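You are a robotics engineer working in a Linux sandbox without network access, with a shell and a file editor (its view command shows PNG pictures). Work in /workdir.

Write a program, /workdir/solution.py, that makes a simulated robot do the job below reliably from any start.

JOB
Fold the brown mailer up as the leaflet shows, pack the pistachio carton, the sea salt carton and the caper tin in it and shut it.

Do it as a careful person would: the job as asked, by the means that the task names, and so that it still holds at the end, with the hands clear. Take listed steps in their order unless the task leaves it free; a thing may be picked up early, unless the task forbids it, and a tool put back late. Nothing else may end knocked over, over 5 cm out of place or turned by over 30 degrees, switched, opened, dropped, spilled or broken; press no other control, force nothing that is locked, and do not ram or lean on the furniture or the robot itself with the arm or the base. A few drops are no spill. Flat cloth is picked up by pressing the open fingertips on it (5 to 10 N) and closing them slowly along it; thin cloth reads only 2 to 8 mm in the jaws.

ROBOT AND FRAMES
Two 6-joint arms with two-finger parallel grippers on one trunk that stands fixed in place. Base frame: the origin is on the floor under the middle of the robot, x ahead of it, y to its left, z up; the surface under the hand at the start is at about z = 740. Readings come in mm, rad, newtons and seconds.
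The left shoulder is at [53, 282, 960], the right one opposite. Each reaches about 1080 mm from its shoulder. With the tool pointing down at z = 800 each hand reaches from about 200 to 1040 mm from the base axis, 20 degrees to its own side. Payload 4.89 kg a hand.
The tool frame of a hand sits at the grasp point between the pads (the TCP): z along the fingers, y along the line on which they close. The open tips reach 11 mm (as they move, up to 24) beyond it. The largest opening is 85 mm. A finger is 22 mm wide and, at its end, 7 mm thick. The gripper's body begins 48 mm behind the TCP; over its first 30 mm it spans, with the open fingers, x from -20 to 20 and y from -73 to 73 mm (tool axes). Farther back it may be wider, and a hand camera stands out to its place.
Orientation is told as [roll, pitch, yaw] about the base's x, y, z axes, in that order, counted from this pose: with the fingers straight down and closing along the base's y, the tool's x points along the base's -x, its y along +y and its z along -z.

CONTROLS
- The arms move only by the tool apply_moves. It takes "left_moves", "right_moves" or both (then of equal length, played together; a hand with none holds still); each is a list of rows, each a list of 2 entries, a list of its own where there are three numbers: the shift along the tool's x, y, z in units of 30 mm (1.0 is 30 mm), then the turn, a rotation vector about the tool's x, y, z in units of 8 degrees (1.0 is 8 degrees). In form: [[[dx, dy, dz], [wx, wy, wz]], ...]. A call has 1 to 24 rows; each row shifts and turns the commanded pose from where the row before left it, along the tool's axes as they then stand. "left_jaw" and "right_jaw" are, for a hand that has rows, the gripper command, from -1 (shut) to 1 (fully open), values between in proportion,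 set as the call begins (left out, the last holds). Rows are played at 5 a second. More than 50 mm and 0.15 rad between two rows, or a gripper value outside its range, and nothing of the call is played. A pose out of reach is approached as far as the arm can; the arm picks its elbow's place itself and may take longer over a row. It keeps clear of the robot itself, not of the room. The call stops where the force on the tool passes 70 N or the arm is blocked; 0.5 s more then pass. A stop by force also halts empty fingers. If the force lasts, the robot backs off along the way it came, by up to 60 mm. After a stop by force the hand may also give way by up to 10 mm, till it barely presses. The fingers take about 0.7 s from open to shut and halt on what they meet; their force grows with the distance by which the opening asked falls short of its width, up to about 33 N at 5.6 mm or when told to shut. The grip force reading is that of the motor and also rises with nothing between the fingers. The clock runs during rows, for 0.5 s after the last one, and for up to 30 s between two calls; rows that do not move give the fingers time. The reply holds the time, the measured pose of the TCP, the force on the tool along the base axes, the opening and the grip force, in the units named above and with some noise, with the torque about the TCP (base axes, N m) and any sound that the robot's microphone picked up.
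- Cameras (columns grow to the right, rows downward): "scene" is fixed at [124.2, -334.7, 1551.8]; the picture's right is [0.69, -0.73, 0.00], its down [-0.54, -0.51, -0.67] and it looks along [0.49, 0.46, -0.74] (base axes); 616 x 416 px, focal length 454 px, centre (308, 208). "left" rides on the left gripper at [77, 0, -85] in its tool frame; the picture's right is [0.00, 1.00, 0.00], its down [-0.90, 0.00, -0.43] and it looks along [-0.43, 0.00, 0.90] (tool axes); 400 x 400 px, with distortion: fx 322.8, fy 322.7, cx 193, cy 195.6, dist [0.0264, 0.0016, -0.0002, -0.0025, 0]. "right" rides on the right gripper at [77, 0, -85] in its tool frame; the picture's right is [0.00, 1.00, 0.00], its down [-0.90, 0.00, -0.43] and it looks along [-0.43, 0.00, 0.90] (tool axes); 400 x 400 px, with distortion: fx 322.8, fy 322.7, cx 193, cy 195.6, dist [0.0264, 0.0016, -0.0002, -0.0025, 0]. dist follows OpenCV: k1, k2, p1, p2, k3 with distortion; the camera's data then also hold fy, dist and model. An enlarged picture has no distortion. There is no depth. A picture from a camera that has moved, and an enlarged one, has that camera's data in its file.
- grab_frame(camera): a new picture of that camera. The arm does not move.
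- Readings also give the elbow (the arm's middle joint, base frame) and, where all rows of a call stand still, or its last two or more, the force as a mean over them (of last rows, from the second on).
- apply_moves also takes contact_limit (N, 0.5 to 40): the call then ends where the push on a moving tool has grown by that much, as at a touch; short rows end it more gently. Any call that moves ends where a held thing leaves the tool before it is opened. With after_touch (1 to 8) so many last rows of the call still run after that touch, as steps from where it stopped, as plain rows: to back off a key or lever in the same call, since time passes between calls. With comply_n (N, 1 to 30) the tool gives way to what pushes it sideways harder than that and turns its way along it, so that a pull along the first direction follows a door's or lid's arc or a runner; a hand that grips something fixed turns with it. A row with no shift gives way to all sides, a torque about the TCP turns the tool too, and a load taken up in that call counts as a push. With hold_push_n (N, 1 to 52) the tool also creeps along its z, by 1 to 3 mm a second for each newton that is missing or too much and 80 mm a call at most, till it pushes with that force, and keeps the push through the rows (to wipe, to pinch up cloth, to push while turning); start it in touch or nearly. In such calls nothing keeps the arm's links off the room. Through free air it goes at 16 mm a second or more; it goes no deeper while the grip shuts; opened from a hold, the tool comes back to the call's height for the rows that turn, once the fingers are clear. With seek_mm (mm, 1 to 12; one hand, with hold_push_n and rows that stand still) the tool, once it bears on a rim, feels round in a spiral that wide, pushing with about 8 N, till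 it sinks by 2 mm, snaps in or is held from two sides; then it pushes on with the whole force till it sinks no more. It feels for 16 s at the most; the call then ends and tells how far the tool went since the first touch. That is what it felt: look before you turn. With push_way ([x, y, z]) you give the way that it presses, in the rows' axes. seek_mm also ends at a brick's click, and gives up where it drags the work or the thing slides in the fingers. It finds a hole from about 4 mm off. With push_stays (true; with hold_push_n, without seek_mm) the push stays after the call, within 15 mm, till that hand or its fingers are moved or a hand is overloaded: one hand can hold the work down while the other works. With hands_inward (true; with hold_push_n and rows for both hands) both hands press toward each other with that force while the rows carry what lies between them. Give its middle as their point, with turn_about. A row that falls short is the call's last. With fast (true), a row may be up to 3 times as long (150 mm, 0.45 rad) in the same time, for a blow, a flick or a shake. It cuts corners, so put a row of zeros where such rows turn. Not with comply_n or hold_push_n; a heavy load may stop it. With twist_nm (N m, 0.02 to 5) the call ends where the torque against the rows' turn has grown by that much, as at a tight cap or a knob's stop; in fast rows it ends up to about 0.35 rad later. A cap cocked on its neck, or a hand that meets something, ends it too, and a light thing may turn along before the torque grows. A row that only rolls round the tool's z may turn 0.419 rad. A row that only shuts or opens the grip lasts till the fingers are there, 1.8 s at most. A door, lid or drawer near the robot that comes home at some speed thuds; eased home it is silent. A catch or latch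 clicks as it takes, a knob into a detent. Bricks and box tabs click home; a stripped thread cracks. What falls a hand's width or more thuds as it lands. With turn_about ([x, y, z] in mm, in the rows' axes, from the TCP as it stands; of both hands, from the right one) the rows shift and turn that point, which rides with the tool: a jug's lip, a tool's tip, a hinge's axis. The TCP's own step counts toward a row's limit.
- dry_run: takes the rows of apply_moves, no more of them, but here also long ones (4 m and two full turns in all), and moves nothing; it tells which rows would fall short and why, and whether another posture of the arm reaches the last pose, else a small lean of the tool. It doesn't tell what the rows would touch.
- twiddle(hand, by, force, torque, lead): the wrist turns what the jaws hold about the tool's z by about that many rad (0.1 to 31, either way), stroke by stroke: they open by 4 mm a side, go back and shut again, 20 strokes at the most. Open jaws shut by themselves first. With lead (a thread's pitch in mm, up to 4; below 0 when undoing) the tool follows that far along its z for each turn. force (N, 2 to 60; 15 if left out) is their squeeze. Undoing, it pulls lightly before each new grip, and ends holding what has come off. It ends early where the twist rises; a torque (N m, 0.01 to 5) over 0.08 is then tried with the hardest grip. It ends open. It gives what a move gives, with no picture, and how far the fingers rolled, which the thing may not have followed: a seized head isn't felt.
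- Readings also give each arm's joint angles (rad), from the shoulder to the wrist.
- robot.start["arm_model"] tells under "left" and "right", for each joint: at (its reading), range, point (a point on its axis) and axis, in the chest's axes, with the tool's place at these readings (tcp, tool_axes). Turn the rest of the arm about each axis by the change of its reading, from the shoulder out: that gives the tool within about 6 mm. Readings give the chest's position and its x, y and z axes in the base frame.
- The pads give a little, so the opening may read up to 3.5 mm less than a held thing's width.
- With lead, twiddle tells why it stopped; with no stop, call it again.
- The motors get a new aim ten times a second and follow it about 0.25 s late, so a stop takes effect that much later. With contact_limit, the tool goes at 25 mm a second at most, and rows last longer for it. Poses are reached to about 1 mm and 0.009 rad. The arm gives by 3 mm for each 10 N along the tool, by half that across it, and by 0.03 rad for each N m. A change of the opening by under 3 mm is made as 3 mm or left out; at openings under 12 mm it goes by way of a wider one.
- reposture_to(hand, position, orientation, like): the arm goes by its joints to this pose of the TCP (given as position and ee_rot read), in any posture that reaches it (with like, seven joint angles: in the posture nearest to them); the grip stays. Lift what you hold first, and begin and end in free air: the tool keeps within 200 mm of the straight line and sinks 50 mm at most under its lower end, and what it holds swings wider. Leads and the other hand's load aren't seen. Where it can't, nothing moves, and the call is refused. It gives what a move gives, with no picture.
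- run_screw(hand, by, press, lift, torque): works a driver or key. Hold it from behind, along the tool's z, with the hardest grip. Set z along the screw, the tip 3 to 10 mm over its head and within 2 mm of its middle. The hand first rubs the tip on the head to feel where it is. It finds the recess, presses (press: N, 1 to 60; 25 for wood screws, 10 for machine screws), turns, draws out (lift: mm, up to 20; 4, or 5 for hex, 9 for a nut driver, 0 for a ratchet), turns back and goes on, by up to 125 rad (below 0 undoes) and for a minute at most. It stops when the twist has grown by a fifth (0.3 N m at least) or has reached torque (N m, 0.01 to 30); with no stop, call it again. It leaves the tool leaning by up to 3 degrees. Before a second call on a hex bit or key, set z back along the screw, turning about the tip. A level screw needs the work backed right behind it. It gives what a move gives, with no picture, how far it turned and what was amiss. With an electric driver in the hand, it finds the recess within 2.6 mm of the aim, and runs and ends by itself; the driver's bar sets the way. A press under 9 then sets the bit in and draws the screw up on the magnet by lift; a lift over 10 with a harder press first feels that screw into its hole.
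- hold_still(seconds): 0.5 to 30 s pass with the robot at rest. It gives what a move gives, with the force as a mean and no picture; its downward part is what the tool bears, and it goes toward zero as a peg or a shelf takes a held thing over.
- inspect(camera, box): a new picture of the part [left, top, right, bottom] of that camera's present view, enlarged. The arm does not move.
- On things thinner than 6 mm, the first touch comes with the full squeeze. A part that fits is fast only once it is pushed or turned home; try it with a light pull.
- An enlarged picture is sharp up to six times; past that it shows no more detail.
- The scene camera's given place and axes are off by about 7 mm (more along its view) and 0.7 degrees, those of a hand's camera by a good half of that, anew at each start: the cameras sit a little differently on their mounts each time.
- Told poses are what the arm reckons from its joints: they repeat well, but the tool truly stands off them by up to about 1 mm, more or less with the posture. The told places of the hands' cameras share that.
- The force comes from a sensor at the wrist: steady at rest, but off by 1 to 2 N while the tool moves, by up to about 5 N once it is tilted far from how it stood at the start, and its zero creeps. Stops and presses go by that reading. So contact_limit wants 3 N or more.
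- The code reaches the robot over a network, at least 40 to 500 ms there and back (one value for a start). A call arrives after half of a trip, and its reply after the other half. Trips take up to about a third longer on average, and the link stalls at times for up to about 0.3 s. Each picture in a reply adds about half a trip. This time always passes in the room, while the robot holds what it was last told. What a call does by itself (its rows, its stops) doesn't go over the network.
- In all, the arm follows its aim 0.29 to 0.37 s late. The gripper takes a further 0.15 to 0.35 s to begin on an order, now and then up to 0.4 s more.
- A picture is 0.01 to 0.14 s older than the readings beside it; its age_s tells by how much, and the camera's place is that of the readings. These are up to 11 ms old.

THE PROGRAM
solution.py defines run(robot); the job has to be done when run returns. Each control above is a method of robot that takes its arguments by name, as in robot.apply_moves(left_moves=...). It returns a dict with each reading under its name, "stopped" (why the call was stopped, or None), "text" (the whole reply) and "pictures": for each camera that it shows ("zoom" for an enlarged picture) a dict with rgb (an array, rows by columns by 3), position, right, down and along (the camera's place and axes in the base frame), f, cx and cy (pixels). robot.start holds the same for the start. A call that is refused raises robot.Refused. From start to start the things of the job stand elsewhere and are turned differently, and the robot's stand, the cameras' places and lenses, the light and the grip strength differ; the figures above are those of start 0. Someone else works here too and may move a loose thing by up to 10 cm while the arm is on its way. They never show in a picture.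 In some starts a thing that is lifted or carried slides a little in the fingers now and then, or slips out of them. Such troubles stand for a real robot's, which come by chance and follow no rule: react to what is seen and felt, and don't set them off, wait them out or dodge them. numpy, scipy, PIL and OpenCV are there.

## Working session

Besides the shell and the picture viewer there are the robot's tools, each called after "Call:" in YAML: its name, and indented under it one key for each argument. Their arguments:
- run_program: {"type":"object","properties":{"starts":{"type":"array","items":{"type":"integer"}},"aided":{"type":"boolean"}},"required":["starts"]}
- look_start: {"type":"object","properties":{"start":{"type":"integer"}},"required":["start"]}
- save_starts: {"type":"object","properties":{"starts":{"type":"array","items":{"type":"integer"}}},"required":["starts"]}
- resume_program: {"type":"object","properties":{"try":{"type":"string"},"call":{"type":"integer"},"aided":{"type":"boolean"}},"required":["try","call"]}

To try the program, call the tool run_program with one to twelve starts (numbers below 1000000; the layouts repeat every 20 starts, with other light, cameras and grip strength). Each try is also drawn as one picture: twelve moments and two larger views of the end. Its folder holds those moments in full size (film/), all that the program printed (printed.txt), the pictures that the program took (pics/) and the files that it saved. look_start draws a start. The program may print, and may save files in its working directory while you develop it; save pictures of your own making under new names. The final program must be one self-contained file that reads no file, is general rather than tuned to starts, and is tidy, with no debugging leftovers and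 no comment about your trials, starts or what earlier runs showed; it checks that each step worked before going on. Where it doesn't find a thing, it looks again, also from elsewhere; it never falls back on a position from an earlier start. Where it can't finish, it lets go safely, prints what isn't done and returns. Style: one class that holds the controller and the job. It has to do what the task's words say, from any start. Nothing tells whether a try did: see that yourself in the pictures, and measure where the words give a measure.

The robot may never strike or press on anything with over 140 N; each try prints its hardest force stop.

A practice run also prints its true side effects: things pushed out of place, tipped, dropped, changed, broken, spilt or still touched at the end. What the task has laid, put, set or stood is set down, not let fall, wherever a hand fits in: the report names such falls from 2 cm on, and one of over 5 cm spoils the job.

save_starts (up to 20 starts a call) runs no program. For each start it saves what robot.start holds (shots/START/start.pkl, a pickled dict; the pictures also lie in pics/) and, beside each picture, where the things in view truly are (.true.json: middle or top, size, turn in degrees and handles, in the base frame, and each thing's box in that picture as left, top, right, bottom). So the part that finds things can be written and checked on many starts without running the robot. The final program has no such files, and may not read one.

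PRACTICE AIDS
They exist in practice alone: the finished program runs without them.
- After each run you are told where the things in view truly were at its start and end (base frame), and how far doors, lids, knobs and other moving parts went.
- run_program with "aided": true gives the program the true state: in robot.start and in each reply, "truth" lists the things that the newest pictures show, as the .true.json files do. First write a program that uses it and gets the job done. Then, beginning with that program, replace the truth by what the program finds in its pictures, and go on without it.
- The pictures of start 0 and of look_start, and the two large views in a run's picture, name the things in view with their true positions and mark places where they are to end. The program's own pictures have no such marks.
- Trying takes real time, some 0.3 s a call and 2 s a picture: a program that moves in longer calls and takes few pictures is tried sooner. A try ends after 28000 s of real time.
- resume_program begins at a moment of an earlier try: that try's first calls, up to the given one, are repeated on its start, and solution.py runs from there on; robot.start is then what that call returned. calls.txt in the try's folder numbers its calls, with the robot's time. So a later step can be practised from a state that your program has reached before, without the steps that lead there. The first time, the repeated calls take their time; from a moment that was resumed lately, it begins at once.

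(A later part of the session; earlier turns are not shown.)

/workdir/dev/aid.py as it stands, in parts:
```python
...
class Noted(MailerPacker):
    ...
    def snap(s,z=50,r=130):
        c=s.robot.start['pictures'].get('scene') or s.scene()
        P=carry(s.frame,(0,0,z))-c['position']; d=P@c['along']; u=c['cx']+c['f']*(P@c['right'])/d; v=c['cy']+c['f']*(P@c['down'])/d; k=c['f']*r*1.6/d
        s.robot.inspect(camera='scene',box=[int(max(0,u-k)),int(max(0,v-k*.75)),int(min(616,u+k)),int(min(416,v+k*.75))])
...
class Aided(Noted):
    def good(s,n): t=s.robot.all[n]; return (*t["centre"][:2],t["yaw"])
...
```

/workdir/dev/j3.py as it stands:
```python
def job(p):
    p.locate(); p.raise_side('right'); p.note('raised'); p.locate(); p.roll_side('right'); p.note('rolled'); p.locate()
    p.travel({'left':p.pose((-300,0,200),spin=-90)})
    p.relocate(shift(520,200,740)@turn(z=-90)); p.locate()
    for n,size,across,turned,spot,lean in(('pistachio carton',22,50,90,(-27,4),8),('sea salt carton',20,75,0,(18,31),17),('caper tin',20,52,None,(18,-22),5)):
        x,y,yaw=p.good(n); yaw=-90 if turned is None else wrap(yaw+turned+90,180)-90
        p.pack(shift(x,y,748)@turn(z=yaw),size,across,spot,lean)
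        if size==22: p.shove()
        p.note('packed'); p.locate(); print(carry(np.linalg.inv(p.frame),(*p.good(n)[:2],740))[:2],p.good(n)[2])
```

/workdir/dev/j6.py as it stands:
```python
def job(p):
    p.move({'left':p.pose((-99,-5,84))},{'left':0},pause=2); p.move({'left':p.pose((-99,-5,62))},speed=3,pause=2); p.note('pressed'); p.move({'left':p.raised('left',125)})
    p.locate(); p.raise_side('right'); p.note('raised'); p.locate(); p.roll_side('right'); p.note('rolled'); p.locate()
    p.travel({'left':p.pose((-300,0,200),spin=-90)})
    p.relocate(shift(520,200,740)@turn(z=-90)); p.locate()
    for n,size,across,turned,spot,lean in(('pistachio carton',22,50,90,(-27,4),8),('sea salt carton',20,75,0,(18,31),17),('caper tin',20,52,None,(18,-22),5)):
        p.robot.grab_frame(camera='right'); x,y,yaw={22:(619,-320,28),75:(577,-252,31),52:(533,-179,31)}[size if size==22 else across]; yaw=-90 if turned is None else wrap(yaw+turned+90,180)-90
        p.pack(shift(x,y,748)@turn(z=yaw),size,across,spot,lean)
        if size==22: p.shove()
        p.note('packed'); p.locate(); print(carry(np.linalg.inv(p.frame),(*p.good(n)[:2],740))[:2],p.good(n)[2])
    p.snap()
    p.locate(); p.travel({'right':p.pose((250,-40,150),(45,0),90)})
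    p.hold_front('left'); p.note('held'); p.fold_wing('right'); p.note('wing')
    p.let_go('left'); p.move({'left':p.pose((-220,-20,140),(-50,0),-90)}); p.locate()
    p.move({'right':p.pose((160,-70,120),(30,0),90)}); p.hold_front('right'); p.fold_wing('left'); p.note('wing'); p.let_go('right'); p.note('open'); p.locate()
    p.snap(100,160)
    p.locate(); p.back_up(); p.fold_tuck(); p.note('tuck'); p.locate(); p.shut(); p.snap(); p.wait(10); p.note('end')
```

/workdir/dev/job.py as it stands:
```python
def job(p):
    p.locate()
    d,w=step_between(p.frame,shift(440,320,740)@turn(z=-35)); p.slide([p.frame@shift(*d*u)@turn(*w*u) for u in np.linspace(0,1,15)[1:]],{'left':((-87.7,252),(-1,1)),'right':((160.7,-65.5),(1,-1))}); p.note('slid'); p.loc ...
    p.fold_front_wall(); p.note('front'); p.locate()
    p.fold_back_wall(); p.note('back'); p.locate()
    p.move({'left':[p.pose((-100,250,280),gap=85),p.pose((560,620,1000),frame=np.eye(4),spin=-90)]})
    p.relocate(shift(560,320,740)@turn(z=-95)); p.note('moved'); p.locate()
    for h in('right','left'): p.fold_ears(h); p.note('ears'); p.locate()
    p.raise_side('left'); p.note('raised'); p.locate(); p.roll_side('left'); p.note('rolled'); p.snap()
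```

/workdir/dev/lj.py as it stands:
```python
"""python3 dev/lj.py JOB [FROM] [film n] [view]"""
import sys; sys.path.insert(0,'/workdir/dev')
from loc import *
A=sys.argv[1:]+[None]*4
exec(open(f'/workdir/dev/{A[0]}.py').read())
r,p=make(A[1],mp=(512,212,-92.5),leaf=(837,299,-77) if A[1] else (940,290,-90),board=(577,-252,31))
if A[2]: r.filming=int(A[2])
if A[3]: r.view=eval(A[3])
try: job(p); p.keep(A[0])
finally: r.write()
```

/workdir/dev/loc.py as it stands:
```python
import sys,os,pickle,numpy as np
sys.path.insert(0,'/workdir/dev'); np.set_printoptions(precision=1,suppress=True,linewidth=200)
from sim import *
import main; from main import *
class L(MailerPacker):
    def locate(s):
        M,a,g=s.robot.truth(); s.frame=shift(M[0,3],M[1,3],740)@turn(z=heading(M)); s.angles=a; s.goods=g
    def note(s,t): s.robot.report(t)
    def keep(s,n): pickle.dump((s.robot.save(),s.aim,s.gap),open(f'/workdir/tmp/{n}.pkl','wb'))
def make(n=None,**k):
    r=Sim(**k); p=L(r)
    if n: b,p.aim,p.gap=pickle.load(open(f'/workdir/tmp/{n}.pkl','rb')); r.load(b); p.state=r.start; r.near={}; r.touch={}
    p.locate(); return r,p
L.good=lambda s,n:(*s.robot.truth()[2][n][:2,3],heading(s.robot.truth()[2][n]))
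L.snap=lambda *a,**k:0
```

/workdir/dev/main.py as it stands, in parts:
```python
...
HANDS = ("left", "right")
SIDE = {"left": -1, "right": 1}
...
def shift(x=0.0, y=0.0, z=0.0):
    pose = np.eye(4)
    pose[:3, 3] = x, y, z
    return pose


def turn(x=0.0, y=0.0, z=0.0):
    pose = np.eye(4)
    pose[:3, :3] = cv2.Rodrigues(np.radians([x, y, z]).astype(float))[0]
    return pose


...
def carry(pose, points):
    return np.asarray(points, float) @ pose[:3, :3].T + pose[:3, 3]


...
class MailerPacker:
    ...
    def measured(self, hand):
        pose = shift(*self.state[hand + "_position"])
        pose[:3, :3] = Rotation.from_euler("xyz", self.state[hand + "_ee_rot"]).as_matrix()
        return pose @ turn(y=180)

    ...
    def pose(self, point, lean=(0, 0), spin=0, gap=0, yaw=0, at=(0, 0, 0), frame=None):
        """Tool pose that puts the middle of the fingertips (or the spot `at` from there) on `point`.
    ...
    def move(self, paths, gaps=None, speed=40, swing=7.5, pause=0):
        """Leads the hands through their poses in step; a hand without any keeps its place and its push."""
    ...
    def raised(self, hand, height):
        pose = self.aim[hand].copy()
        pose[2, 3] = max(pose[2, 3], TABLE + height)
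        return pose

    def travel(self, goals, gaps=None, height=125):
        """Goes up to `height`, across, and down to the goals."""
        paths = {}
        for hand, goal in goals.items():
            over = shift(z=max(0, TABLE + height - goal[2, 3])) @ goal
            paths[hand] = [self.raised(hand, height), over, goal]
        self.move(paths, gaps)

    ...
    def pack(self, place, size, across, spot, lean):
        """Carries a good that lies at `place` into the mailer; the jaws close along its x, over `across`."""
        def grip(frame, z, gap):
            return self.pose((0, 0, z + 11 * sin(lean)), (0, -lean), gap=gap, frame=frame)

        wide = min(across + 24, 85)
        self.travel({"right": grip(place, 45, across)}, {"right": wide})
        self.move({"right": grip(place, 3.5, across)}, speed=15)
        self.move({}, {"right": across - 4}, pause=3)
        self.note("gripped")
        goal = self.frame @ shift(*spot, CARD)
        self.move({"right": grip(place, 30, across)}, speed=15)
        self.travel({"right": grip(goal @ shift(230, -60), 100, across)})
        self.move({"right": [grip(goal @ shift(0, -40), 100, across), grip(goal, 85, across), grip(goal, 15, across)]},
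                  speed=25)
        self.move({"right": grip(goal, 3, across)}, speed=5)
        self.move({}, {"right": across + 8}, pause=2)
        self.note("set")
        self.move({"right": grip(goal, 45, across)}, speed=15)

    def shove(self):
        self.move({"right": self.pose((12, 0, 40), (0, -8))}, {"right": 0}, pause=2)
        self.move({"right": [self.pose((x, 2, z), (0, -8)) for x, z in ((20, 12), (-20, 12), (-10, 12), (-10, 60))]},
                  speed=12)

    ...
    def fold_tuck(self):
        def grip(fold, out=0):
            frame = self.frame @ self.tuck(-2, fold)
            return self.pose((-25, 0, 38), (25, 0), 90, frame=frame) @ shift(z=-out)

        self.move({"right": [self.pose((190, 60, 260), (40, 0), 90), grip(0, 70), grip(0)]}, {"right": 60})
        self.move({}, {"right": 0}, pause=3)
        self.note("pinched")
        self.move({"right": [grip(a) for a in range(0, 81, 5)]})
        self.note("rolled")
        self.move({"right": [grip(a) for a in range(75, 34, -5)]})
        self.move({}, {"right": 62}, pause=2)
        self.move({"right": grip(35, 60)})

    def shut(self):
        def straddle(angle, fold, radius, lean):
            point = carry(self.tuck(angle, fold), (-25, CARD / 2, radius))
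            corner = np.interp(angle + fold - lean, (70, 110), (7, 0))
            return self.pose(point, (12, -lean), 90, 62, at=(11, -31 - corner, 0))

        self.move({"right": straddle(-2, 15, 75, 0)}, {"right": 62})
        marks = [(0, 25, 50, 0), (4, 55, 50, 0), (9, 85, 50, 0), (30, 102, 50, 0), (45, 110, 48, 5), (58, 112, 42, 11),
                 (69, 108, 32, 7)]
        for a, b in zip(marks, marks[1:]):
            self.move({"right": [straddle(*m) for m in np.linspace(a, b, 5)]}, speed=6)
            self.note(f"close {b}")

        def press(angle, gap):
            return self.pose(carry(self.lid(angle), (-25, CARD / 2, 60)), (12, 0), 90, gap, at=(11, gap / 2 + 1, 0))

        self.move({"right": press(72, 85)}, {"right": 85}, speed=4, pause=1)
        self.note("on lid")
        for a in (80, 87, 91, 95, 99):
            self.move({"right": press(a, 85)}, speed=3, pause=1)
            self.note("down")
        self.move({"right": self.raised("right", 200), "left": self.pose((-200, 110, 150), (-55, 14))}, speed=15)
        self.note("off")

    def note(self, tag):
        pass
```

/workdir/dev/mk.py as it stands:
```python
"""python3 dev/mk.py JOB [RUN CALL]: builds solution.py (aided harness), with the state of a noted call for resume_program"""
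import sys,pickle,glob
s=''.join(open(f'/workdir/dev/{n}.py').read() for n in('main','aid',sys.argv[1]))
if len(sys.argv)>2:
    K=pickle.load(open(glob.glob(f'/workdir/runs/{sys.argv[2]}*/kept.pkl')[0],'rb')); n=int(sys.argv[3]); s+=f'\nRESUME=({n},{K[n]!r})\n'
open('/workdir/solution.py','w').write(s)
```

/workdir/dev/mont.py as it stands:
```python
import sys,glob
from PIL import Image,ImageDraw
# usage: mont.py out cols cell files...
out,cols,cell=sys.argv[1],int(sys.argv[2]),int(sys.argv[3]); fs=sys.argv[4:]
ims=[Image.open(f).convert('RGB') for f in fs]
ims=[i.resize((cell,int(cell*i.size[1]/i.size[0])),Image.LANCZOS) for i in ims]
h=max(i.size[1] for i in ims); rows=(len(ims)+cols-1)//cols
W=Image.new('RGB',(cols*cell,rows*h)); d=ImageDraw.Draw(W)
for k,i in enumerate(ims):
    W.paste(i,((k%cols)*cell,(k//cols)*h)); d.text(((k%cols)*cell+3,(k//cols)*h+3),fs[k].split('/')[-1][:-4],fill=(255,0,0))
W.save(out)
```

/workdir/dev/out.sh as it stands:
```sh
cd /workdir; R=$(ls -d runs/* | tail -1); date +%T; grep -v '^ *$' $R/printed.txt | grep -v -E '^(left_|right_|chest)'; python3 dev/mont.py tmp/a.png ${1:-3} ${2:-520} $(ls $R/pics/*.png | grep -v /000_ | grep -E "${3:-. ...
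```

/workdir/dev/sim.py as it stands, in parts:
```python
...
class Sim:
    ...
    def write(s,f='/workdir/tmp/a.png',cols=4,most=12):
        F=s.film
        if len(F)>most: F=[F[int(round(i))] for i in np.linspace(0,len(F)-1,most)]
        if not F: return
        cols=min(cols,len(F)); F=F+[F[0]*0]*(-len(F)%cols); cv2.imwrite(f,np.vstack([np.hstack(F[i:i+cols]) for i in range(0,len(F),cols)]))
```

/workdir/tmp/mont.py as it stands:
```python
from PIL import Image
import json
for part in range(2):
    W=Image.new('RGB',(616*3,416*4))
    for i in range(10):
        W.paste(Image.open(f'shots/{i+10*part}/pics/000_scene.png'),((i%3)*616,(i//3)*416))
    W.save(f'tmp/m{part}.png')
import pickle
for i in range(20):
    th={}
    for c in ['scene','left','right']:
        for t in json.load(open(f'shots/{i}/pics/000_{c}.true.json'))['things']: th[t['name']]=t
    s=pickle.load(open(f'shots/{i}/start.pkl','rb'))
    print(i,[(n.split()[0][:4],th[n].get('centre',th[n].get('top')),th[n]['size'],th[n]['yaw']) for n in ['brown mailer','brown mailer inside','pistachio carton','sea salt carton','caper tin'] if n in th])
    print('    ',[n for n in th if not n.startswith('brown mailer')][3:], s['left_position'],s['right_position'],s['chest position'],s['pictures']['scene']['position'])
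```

```bash
cd /workdir && sh dev/out.sh 3 520 zoom | cut -c1-300
```

```text
06:43:36
  !! 68 heard: click, click
#68 t=244 pressed bw=88 fw=88 lbe=90 lfe=90 liw=91 low=90 lwt=88 rbe=85 rfe=85 F 2,-4,22 3,-1,31
#72 t=256 pushed M=560,323,741,-95,0 F 7,-9,48 8,0,5
#73 t=259 swapped riw=2 row=2 F 6,-8,49 6,2,3
#74 t=262 pried riw=6 row=6 F 6,-9,49 2,-2,0
#75 t=266 up rbe=90 rfe=90 riw=1 row=90 F 5,-8,48 11,-3,2
#76 t=269 raised rbe=85 rfe=85 row=43 F 5,-8,48 0,-2,-0
#78 t=275 up rbe=89 rfe=89 riw=3 row=88 F 6,-7,48 2,-2,-0
#79 t=276 roll riw=10 row=90 F 6,-8,48 4,-1,-0
#80 t=278 roll riw=13 F 6,-7,49 4,-2,0
#81 t=279 roll F 6,-7,48 2,-1,3
#82 t=280 roll riw=12 F 6,-7,49 0,-1,2
#83 t=282 roll riw=14 F 6,-7,48 1,1,3
#84 t=283 roll riw=35 F 6,-7,48 -0,-0,2
#85 t=285 close riw=50 F 5,-7,48 2,-2,1
#86 t=286 close riw=64 row=89 F 5,-7,48 1,-2,1
#87 t=288 close riw=84 F 5,-7,48 -5,-3,7
#88 t=290 shut riw=108 F 5,-6,47 2,-4,7
  !! 92 heard: click, click
#92 t=299 pressed bw=89 fw=89 riw=88 row=90 F 5,-6,47 1,-4,21
#93 t=300 rolled M=561,323,741,-95,0 F 5,-7,47 -0,-1,-0
#104 t=327 gripped M=520,201,741,-90,0 F 1,0,-0 -0,-1,1
#109 t=339 set rwt=92 F 1,-0,0 -0,-0,0
#112 t=346 packed M=520,209,741,-90,0 F 0,-0,-0 -0,-1,-0
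[-47.2   3. ] 1.0
#116 t=354 gripped F 1,-0,-0 -0,0,1
#121 t=367 set M=521,210,741,-90,0 F 1,-0,-0 1,3,21
#122 t=369 packed M=520,211,741,-90,0 F 1,-0,-0 -0,-0,-0
Traceback (most recent call last):
  File "solution.py", line 508, in run
    try: job(p)
         ~~~^^^
  File "solution.py", line 521, in job
    p.note('packed'); p.locate(); print(carry(np.linalg.inv(p.frame),(*p.good(n)[:2],740))[:2],p.good(n)[2])
                                                                       ~~~~~~^^^
  File "solution.py", line 503, in good
    def good(s,n): t=s.robot.all[n]; return (*t["centre"][:2],t["yaw"])
                     ~~~~~~~~~~~^^^
KeyError: 'sea salt carton'Traceback (most recent call last):
  File "/workdir/dev/mont.py", line 7, in <module>
    h=max(i.size[1] for i in ims); rows=(len(ims)+cols-1)//cols
ValueError: max() iterable argument is empty
```

View /workdir/tmp/a.png

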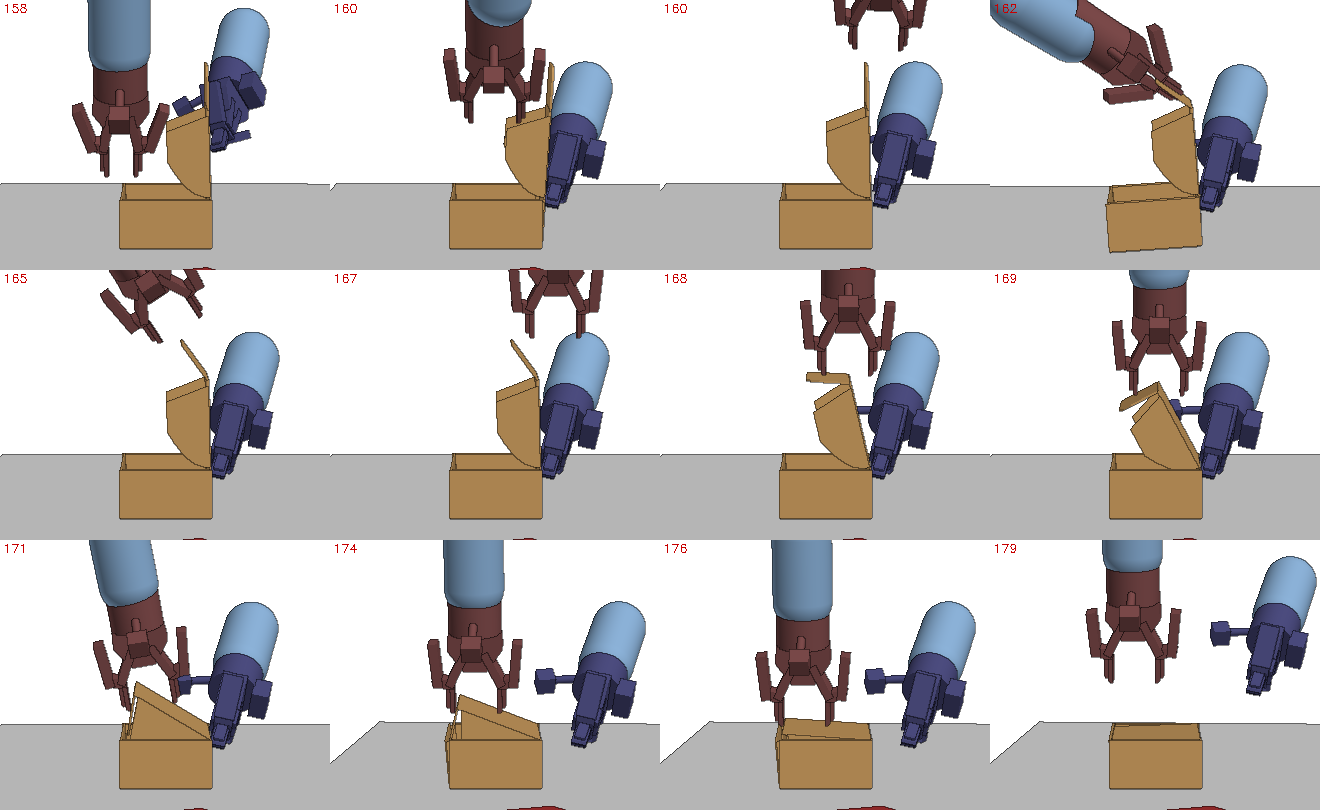

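```bash
cd /workdir && python3 - <<'E'
s=open('dev/main.py').read()
a=s.index("        def press(angle, gap):"); b=s.index('        self.move({"right": self.raised("right", 200), "left"')
s=s[:a]+'''        for y, z, lean in ((-56, 78, 2), (-60, 78, -5), (-61, 77, -8), (-61, 76, -10), (-61, 75, -13)):
            self.move({"right": self.pose((-25, y, z), (12, -lean), 90, 62, at=(11, -31, 0))}, speed=3, swing=1.5, pause=1)
            self.note("down")
'''+s[b:]
s=s.replace('''    def shove(self):
''','''    def brace(self):
        """Sets the open left fingers against the left wall."""
        way = [self.pose((x, 0, z), (-50, 0), -90, 85, at=(11, 0, 0)) for x, z in ((-200, 100), (-125, 58), (-107, 58))]
        self.travel({"left": way[0]}, {"left": 85})
        self.move({"left": way[1:]}, speed=12)

    def shove(self):
''').replace("((20, 12), (-20, 12), (-10, 12), (-10, 60))","((20, 12), (-22, 12), (-10, 12), (-10, 60))")
open('dev/main.py','w').write(s)
s=open('dev/j3.py').read()
s=s.replace("    for n,size","    p.brace()\n    for n,size")
open('dev/j3.py','w').write(s)
body=lambda n:''.join(open(f'dev/{n}.py').readlines()[1:])
j3=body('j3'); j3=j3[j3.index("    p.travel({'left'"):].replace("x,y,yaw=p.good(n);","x,y,yaw={22:(619,-320,28),75:(577,-252,31),52:(533,-179,31)}[size if size==22 else across];"); j3=j3[:j3.index("; print(carry")]+"\n"
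open('dev/j6.py','w').write('def job(p):\n    p.locate()\n'+j3+"    p.snap()\n"+body('j4')+"    p.snap(100,160)\n"+body('j5'))
E
python3 dev/lj.py j3 job | tail -12;python3 dev/lj.py j4 j3 >/dev/null; python3 dev/lj.py j5 j4 | tail -9; python3 dev/mk.py j6 023 93; head -2 runs/023*/calls.txt; tail -1 runs/023*/calls.txt
```

```text
gripped t=316 #104 M=[520.2 199.6 741.3  -0.   -0.  -90. ] fw=91(150) Fmax [1, 13] rcard=9[block/tuck_flap@94] l.link>lid:1
set t=328 #109   Fmax [0, 1]  
packed t=335 #112   Fmax [0, 1]  
[-54.8   4.3] -0.04102829714151886
gripped t=342 #115   Fmax [0, 2] rcard=4[block/tuck_flap@113] 
set t=354 #120   Fmax [0, 24] rcard=5[block/lid@120] 
packed t=356 #121   Fmax [0, 0] rcard=5[block/lid@121] 
[18.3 29.7] 89.95684981393806
gripped t=363 #124   Fmax [0, 1] rcard=2[block/tuck_flap@122] 
set t=374 #129   Fmax [0, 0]  
packed t=376 #130   Fmax [0, 0]  
[ 17.7 -21.7] 31.072717814087596
close (58, 112, 42, 11) t=480 #173  lid=60(60) tf=113(113) Fmax [3, 5]  
close (69, 108, 32, 7) t=482 #174  lid=67(67) tf=108(113) Fmax [3, 9]  
down t=484 #175  lid=76(76) tf=104(113) Fmax [4, 11]  
down t=486 #176  fw=85(150) lid=81(81) tf=95(113) Fmax [3, 13]  
down t=488 #177  fw=89(150) lid=90(90) tf=89(113) Fmax [3, 11]  
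down t=489 #178   Fmax [1, 8]  
down t=491 #179   Fmax [1, 18]  
off t=495 #180   Fmax [0, 0]  
end t=506 #181   Fmax [0, 0]  
1 4.4 s apply_moves
2 5.9 s apply_moves
122 369.3 s apply_moves
```

```bash
cd /workdir && sed -i 's/(-22, 12), (-10, 12)/(-27, 12), (-10, 12)/; s/across + 8}, pause=2/across + 6}, pause=2/' dev/main.py && sed -i 's/(18,31)/(21,31)/; s/(18,-22)/(21,-22)/' dev/j3.py dev/j6.py && python3 dev/mk.py j6 023 93
```

```text
(no output)
```

Call:
resume_program:
  try: "023_start8"
  call: 93
  aided: true

```text
start 8: the program ran to its end; ended at 512 s after 87 calls; force stops 1, the hardest at 71 N; side effects: kit lid is still touched; kit flap is still touched; picture: runs/024_start8/film.png
truly, at the start (base frame, mm): brown mailer middle [512.0, 212.0, 741.0], turned -93.0 degrees; pistachio carton middle [619.0, -320.0, 759.0], turned 28.0 degrees; brown mailer inside top [516.0, 212.0, 743.0], turned -93.0 degrees; sea salt carton middle [577.0, -252.0, 758.0], turned 31.0 degrees; caper tin middle [533.0, -179.0, 758.0], turned 31.0 degrees; red parts board middle [577.0, -252.0, 744.0], turned 31.0 degrees; brown mailer back wall middle [610.0, 208.0, 741.0], turned to -0.0 degrees (shut 90.0, open 0.0); brown mailer front wall middle [414.0, 217.0, 741.0], turned to 0.0 degrees (shut 90.0, open 0.0); brown mailer left outer wall middle [518.0, 350.0, 741.0], turned to 0.0 degrees (shut 90.0, open 0.0); brown mailer right outer wall middle [506.0, 75.0, 741.0], turned to 0.0 degrees (shut 90.0, open 0.0); brown mailer left back ear middle [614.0, 337.0, 741.0], turned to 0.0 degrees (shut 90.0, open 0.0); brown mailer left front ear middle [421.0, 345.0, 741.0], turned to -0.0 degrees (shut 90.0, open 0.0); brown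 mailer right back ear middle [603.0, 79.0, 741.0], turned to 0.0 degrees (shut 90.0, open 0.0); brown mailer right front ear middle [410.0, 88.0, 741.0], turned to -0.0 degrees (shut 90.0, open 0.0); brown mailer left wall top middle [520.0, 387.0, 741.0], turned to 0.0 degrees (shut 90.0, open 0.0); brown mailer right wall top middle [504.0, 38.0, 741.0], turned to 0.0 degrees (shut 90.0, open 0.0)
truly, at the end (base frame, mm): brown mailer middle [491.0, 196.0, 742.0], turned -90.0 degrees; pistachio carton middle [495.0, 258.0, 754.0], turned 1.0 degrees; brown mailer inside top [495.0, 196.0, 743.0], turned -90.0 degrees; sea salt carton middle [523.0, 176.0, 753.0], turned 89.0 degrees; caper tin middle [470.0, 175.0, 753.0], turned 32.0 degrees; brown mailer tuck flap middle [485.0, 196.0, 901.0], turned to 115.8 degrees (shut 90.0, open 0.0); brown mailer lid middle [529.0, 196.0, 867.0], turned to 21.6 degrees (shut 90.0, open 0.0); brown mailer left lid wing middle [506.0, 287.0, 858.0], turned to 91.8 degrees (shut 90.0, open 0.0); brown mailer back wall middle [554.0, 196.0, 776.0], turned to 91.1 degrees (shut 90.0, open 0.0); brown mailer left wall top middle [491.0, 296.0, 810.0], turned to 87.8 degrees (shut 90.0, open 0.0); brown mailer left inner wall middle [491.0, 292.0, 776.0], turned to 91.5 degrees (shut 90.0, open 0.0); brown mailer left outer wall middle [491.0, 300.0, 776.0], turned to 89.6 degrees (shut 90.0, open 0.0); brown mailer front wall middle [427.0, 196.0, 775.0], turned to 90.2 degrees (shut 90.0, open 0.0); brown mailer left front ear middle [456.0, 296.0, 774.0], turned to 89.6 degrees (shut 90.0, open 0.0); brown mailer right lid wing middle [506.0, 96.0, 858.0], turned to 73.0 degrees (shut 90.0, open 0.0); brown mailer right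 wall top middle [490.0, 96.0, 809.0], turned to 95.0 degrees (shut 90.0, open 0.0)
truly, parts that move: brown mailer back wall turns from 90 (shut) to 0 (open) degrees: -0 at the start, -0 to 91.2 on the way, 91.1 at the end; brown mailer front wall turns from 90 (shut) to 0 (open) degrees: 0 at the start, 0 to 91.1 on the way, 90.2 at the end; brown mailer left outer wall turns from 90 (shut) to 0 (open) degrees: 0 at the start, 0 to 89.8 on the way, 89.6 at the end; brown mailer right outer wall turns from 90 (shut) to 0 (open) degrees: 0 at the start, 0 to 90.4 on the way, 89.6 at the end; brown mailer left back ear turns from 90 (shut) to 0 (open) degrees: 0 at the start, 0 to 89.6 on the way, 89.6 at the end; brown mailer left front ear turns from 90 (shut) to 0 (open) degrees: -0 at the start, -0 to 89.6 on the way, 89.6 at the end; brown mailer right back ear turns from 90 (shut) to 0 (open) degrees: 0 at the start, 0 to 90.3 on the way, 89.6 at the end; brown mailer right front ear turns from 90 (shut) to 0 (open) degrees: -0 at the start, -0 to 90.3 on the way, 89.6 at the end
```

```bash
cd /workdir && sh dev/out.sh 3 520 zoom | cut -c1-300
```

```text
06:53:36
#105 t=333 gripped M=521,200,741,-90,0 bw=89 fw=90 lbe=90 lfe=90 liw=91 low=90 lwt=88 rbe=90 rfe=90 riw=88 F 1,-0,1 0,-1,0
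#110 t=345 set row=90 F 1,0,1 0,-0,0
#113 t=352 packed M=521,201,741,-90,0 F 1,0,1 -0,-0,-0
#116 t=360 gripped M=521,200,741,-90,0 F 2,-0,1 -0,-0,1
#121 t=372 set M=521,201,741,-90,0 F 2,0,1 -0,-0,0
#122 t=374 packed F 2,0,1 -0,-1,-0
#125 t=382 gripped M=521,200,741,-90,0 F 1,-0,0 -0,-0,0
#130 t=393 set F 1,-0,1 -0,-0,0
#131 t=395 packed F 2,0,1 -0,-0,-0
#137 t=406 held M=519,196,741,-90,0 rwt=92 F 2,-0,0 1,-2,0
#142 t=418 swept M=519,197,742,-89,0 rlw=142 F -1,1,0 3,-3,1
#143 t=421 squeezed lid=-3 rlw=170 F 1,1,0 1,-4,-0
#145 t=426 wing M=519,196,742,-90,0 rlw=94 F 1,-1,1 1,-3,-0
#157 t=452 swept M=517,195,742,-90,0 llw=138 lid=0 F -1,-0,1 2,-1,0
#158 t=455 squeezed M=518,196,742,-90,0 llw=167 lid=-2 F 0,-1,1 1,-0,0
#160 t=460 wing M=517,196,742,-90,0 llw=92 F 2,0,1 1,-1,0
#162 t=464 open M=517,196,741,-90,0 F 2,0,1 -0,-2,0
#167 t=477 pinched M=519,195,742,-89,0 F 2,-0,1 1,-2,1
#168 t=482 rolled M=519,195,742,-90,0 lid=0 rlw=75 tf=78 F 2,1,1 3,-4,4
#171 t=488 tuck M=518,196,741,-90,0 lid=-1 tf=35 F 2,-0,1 1,-1,-1
#173 t=494 close (4, 55, 50, 0) bw=91 lid=6 tf=47 F 2,-0,1 0,-1,2
#174 t=496 close (9, 85, 50, 0) lid=13 tf=79 F 2,0,1 -0,-2,4
#175 t=501 close (30, 102, 50, 0) M=518,196,742,-90,0 lid=22 tf=110 F 2,0,1 -1,4,12
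  !! 176 stopped in row 9 (right hand): the held thing left the tool; the commanded pose is now the measured one
#177 t=505 close (45, 110, 48, 5) M=496,195,742,-89,0 tf=122 F 2,-0,1 0,-0,6
#178 t=507 close (58, 112, 42, 11) M=492,194,742,-90,0 rlw=73 tf=127 F 2,-0,1 2,12,34
#179 t=510 close (69, 108, 32, 7) M=492,195,742,-90,0 tf=124 F 2,-1,1 5,11,59
  !! 180 stopped in row 5 (right hand): the force on the tool passed its limit at 71 N (the readings are from after the stop); the commanded pose is now the measured one
)
         ~~~^^^
  File "solution.py", line 529, in job
    p.locate(); p.back_up(); p.fold_tuck(); p.note('tuck'); p.locate(); p.shut(); p.snap(); p.wait(10); p.note('end')
                                                                        ~~~~~~^^
  File "solution.py", line 449, in shut
    self.move({"right": self.pose((-25, y, z), (12, -lean), 90, 62, at=(11, -31, 0))}, speed=3, swing=1.5, pause=1)
    ~~~~~~~~~^^^^^^^^^^^^^^^^^^^^^^^^^^^^^^^^^^^^^^^^^^^^^^^^^^^^^^^^^^^^^^^^^^^^^^^^^^^^^^^^^^^^^^^^^^^^^^^^^^^^^^
  File "solution.py", line 119, in move
    rows = rows[self.play(rows[:24], jaws):]
                ~~~~~~~~~^^^^^^^^^^^^^^^^^
  File "solution.py", line 136, in play
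    raise Setback(why)
<run_path>.Setback: stopped in row 5 (right hand): the force on the tool passed its limit at 71 N (the readings are from after the stop); the commanded pose is now the measured one
```

View /workdir/tmp/a.png

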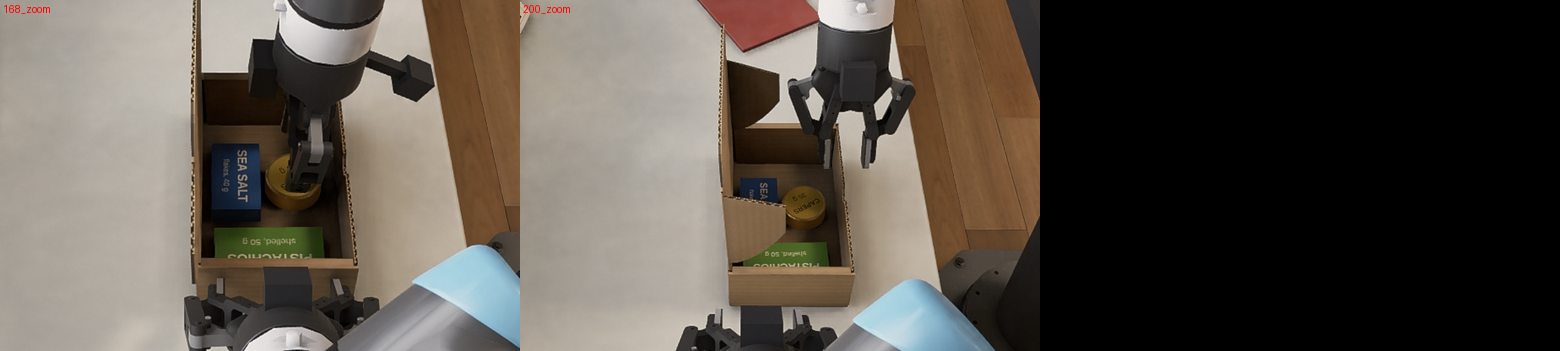

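```bash
cd /workdir
sed -i 's/\[self.pose((190, 60, 260), (40, 0), 90), grip(0, 70), grip(0)\]/[self.pose((20, -75, 290), (25, 0), 90), grip(0, 70), grip(0)]/' dev/main.py && python3 dev/lj.py j5 j4 | head -3; python3 dev/mk.py j5 024 162
```

```text
pinched t=452 #163 M=[518.2 196.4 741.3  -0.   -0.  -90. ] fw=91(150) bw=88(149) lbe=89(162) lfe=89(163) llw=90(165) low=90(91) lwt=90(105) liw=90(92) rbe=89(163) rfe=89(163) rlw=91(168) row=90(91) rwt=90(106) riw=90(91) Fmax [0, 0]  
rolled t=457 #164 M=[525.9 198.9 746.2   4.4   0.  -88.6] bw=91(149) lid=7(11) tf=65(66) Fmax [4, 10]  l.inl>back_wall:2 r.knuck>tuck_flap:8
tuck t=463 #167 M=[522.6 202.7 741.3   0.   -0.  -88.9] lid=0(11) tf=31(66) Fmax [3, 7]  r.knuck>tuck_flap:1
```

Call:
resume_program:
  try: "024_start8"
  call: 162
  aided: true

```text
start 8: the program ran to its end; ended at 533 s after 25 calls; force stops 0; side effects: none; picture: runs/025_start8/film.png
truly, at the start (base frame, mm): brown mailer middle [512.0, 212.0, 741.0], turned -93.0 degrees; pistachio carton middle [619.0, -320.0, 759.0], turned 28.0 degrees; brown mailer inside top [516.0, 212.0, 743.0], turned -93.0 degrees; sea salt carton middle [577.0, -252.0, 758.0], turned 31.0 degrees; caper tin middle [533.0, -179.0, 758.0], turned 31.0 degrees; red parts board middle [577.0, -252.0, 744.0], turned 31.0 degrees; brown mailer back wall middle [610.0, 208.0, 741.0], turned to -0.0 degrees (shut 90.0, open 0.0); brown mailer front wall middle [414.0, 217.0, 741.0], turned to 0.0 degrees (shut 90.0, open 0.0); brown mailer left outer wall middle [518.0, 350.0, 741.0], turned to 0.0 degrees (shut 90.0, open 0.0); brown mailer right outer wall middle [506.0, 75.0, 741.0], turned to 0.0 degrees (shut 90.0, open 0.0);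 brown mailer left back ear middle [614.0, 337.0, 741.0], turned to 0.0 degrees (shut 90.0, open 0.0); brown mailer left front ear middle [421.0, 345.0, 741.0], turned to -0.0 degrees (shut 90.0, open 0.0); brown mailer right back ear middle [603.0, 79.0, 741.0], turned to 0.0 degrees (shut 90.0, open 0.0); brown mailer right front ear middle [410.0, 88.0, 741.0], turned to -0.0 degrees (shut 90.0, open 0.0); brown mailer left wall top middle [520.0, 387.0, 741.0], turned to 0.0 degrees (shut 90.0, open 0.0); brown mailer right wall top middle [504.0, 38.0, 741.0], turned to 0.0 degrees (shut 90.0, open 0.0)
truly, at the end (base frame, mm): brown mailer middle [512.0, 193.0, 741.0], turned -87.0 degrees; brown mailer lid middle [512.0, 193.0, 807.0], turned to 91.0 degrees (shut 90.0, open 0.0); brown mailer left wall top middle [507.0, 293.0, 810.0], turned to 87.7 degrees (shut 90.0, open 0.0); brown mailer left lid wing middle [508.0, 284.0, 782.0], turned to 91.5 degrees (shut 90.0, open 0.0); brown mailer front wall middle [447.0, 190.0, 775.0], turned to 89.2 degrees (shut 90.0, open 0.0); brown mailer tuck flap middle [450.0, 190.0, 774.0], turned to 88.6 degrees (shut 90.0, open 0.0); brown mailer left inner wall middle [507.0, 289.0, 776.0], turned to 91.7 degrees (shut 90.0, open 0.0); brown mailer left outer wall middle [507.0, 296.0, 776.0], turned to 89.6 degrees (shut 90.0, open 0.0); brown mailer back wall middle [575.0, 196.0, 776.0], turned to 91.1 degrees (shut 90.0, open 0.0); brown mailer right wall top middle [516.0, 93.0, 809.0], turned to 91.7 degrees (shut 90.0, open 0.0); brown mailer right inner wall middle [516.0, 97.0, 776.0], turned to 87.7 degrees (shut 90.0, open 0.0); brown mailer right outer wall middle [517.0, 90.0, 776.0], turned to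 89.6 degrees (shut 90.0, open 0.0)
truly, parts that move: brown mailer back wall turns from 90 (shut) to 0 (open) degrees: -0 at the start, -0 to 91.1 on the way, 91.1 at the end; brown mailer front wall turns from 90 (shut) to 0 (open) degrees: 0 at the start, 0 to 91.1 on the way, 89.2 at the end; brown mailer left outer wall turns from 90 (shut) to 0 (open) degrees: 0 at the start, 0 to 89.6 on the way, 89.6 at the end; brown mailer right outer wall turns from 90 (shut) to 0 (open) degrees: 0 at the start, 0 to 89.6 on the way, 89.6 at the end; brown mailer left back ear turns from 90 (shut) to 0 (open) degrees: 0 at the start, 0 to 0 on the way, 0 at the end; brown mailer left front ear turns from 90 (shut) to 0 (open) degrees: -0 at the start, -0 to -0 on the way, -0 at the end; brown mailer right back ear turns from 90 (shut) to 0 (open) degrees: 0 at the start, 0 to 0 on the way, 0 at the end; brown mailer right front ear turns from 90 (shut) to 0 (open) degrees: -0 at the start, -0 to 89.6 on the way, 89.6 at the end
```

```bash
cd /workdir && sh dev/out.sh 1 620 zoom | cut -c1-300
```

```text
07:01:16
#166 t=477 pinched M=517,193,741,-89,0 bw=89 fw=90 llw=92 low=90 lid=-2 rfe=90 riw=88 rlw=94 row=90 rwt=92 F 2,0,1 1,-2,0
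#167 t=481 rolled M=519,192,742,-89,0 lid=0 tf=78 F 3,1,2 1,-3,4
#170 t=488 tuck M=518,193,741,-89,0 tf=34 F 2,-1,1 -0,-1,-0
#172 t=494 close (4, 55, 50, 0) bw=91 lid=6 tf=47 F 2,-0,1 -0,-1,2
#173 t=496 close (9, 85, 50, 0) lid=12 tf=80 F 2,-0,1 -0,-1,5
#174 t=500 close (30, 102, 50, 0) M=520,193,741,-90,0 lid=36 tf=100 F 2,0,1 -0,-3,4
#175 t=502 close (45, 110, 48, 5) lid=51 tf=110 F 2,1,1 0,-4,4
#176 t=504 close (58, 112, 42, 11) M=521,193,741,-90,0 lid=61 tf=112 F 2,2,2 0,-5,2
#177 t=506 close (69, 108, 32, 7) lid=68 tf=108 F 2,2,1 1,-4,8
#178 t=509 down M=520,193,741,-90,0 lid=74 F 2,1,1 2,-4,12
  !! 179 stopped in row 6 (right hand): the held thing left the tool; the commanded pose is now the measured one
#180 t=512 down M=519,193,741,-89,0 lid=91 tf=89 F 2,-0,1 0,-1,-0
#181 t=514 down F 2,-1,1 1,-1,4
#182 t=516 down F 2,-0,1 2,1,7
#183 t=517 down M=512,193,741,-87,0 fw=89 F 2,-1,1 -0,1,6
#184 t=521 off F 2,-0,1 0,-2,-0
#187 t=532 end lwt=88 F 3,-1,0 0,-2,0
```

View /workdir/tmp/a.png

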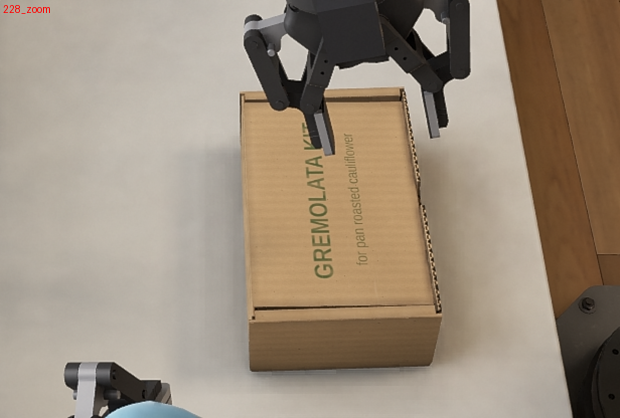

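```bash
cd /workdir
cp dev/main.py dev/main_v1.py; python3 - <<'E'
import cv2,numpy as np,glob,json
ims=[cv2.resize(cv2.imread(f'shots/{i}/pics/000_{h}.png'),(190,190),interpolation=cv2.INTER_AREA) for i in range(20) for h in('left','right')]
cv2.imwrite('tmp/a.png',np.vstack([np.hstack(ims[i:i+8]) for i in range(0,40,8)]))
for f in sorted(glob.glob('runs/022*/pics/*'))[-8:]:
    print(f,cv2.imread(f).shape if f.endswith('png') else open(f).read()[:420])
E
```

```text
runs/022_start8/pics/091_zoom.json {"position": [547.2, 187.2, 797.1], "right": [-0.9971, 0.0758, -0.0113], "down": [0.0291, 0.5111, 0.859], "along": [0.0708, 0.8562, -0.5118], "f": 326.0, "cx": 192.2, "cy": 208.4, "age_s": 0.112}
runs/022_start8/pics/091_zoom.png (400, 400, 3)
runs/022_start8/pics/100_zoom.json {"position": [547.2, 187.2, 797.1], "right": [-0.9971, 0.0759, -0.0113], "down": [0.0291, 0.5108, 0.8591], "along": [0.0709, 0.8563, -0.5116], "f": 326.0, "cx": 192.2, "cy": 208.4, "age_s": 0.122}
runs/022_start8/pics/100_zoom.png (400, 400, 3)
runs/022_start8/pics/103_zoom.json {"position": [544.0, 252.8, 918.8], "right": [-0.9962, 0.0861, 0.0026], "down": [0.0717, 0.8121, 0.5791], "along": [0.0477, 0.5771, -0.8152], "f": 432.7, "cx": 190.0, "cy": 194.1, "age_s": 0.112}
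runs/022_start8/pics/103_zoom.png (400, 400, 3)
```

View /workdir/tmp/a.png

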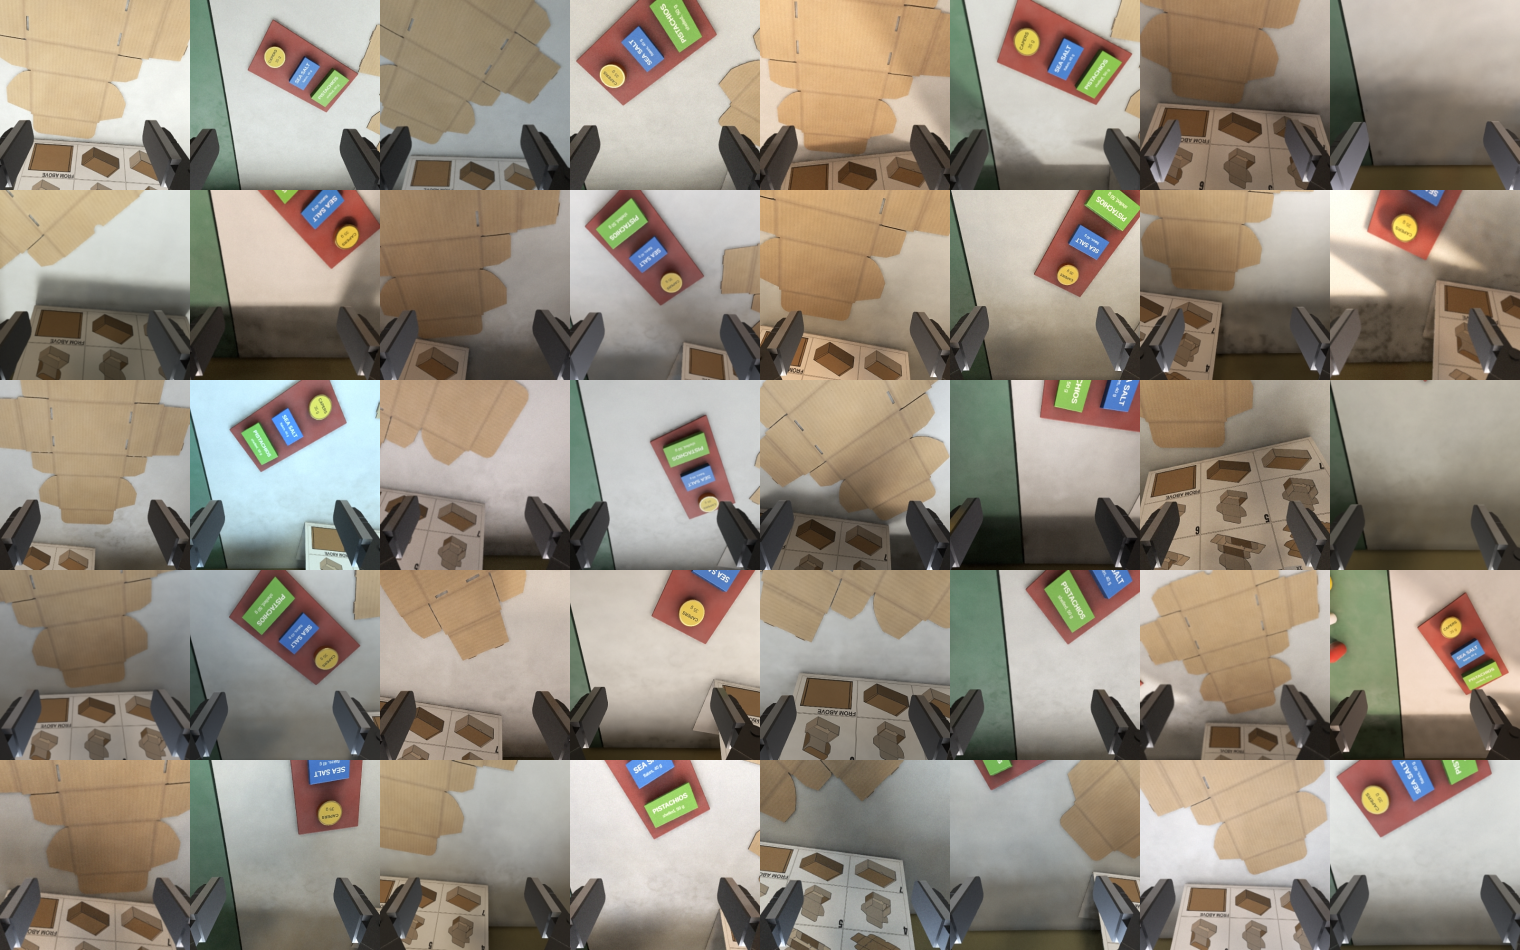

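```bash
cd /workdir && cat > dev/j2.py <<'E'
def job(p):
    I=shift(z=740); D=[]
    def grab(tag):
        pics=dict(p.state['pictures']); print(tag,list(pics),end='; ')
        for h in HANDS:
            if h not in pics: pics.update(p.robot.grab_frame(camera=h)['pictures'])
        D.append((tag,{h:pics[h] for h in HANDS},{h:p.measured(h) for h in HANDS},dict(p.robot.all))); pickle.dump(D,open('views.pkl','wb'))
    def look(x,y,turned=0):
        f=shift(x,y,740)@turn(z=-90)
        p.move({h:p.pose((SIDE[h]*130,0,325),spin=SIDE[h]*(90-turned),gap=85,frame=f) for h in HANDS}); grab('look')
    look(520,220); p.locate(); c=carry(p.frame,(0,60,0)); look(max(c[0],440),c[1]); look(max(c[0]-80,430),c[1],90)
    b=p.robot.all.get('red parts board')
    p.move({'right':p.pose((470,-180,345),(15,0),-90,85,frame=I)}); grab('goods')
    for n in('pistachio carton','sea salt carton','caper tin'):
        if n in p.robot.all:
            x,y,_=p.good(n); p.move({'right':p.pose((max(x+25,400),y,150),(0,0),90 if x<450 else 89,85,frame=I)}); grab(n)
    if p.robot.all['brown mailer']['centre'][0]<435 and p.robot.all['brown mailer']['centre'][1]<135:
        for yaw,lean in((-174,0),(-174,8),(-174,20),(-174,30),(6,8)):
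            g=p.pose((0,0,4),(0,-lean),gap=50,frame=shift(285,-318,748)@turn(z=yaw)); P=[p.aim['right'],shift(z=100)@g,g]
            print(yaw,lean,p.robot.dry_run(right_moves=[[(d/30).tolist(),(w/8).tolist()] for d,w in map(step_between,P,P[1:])])['text'][:260])
E
python3 dev/mk.py j2
```

```text
(no output)
```

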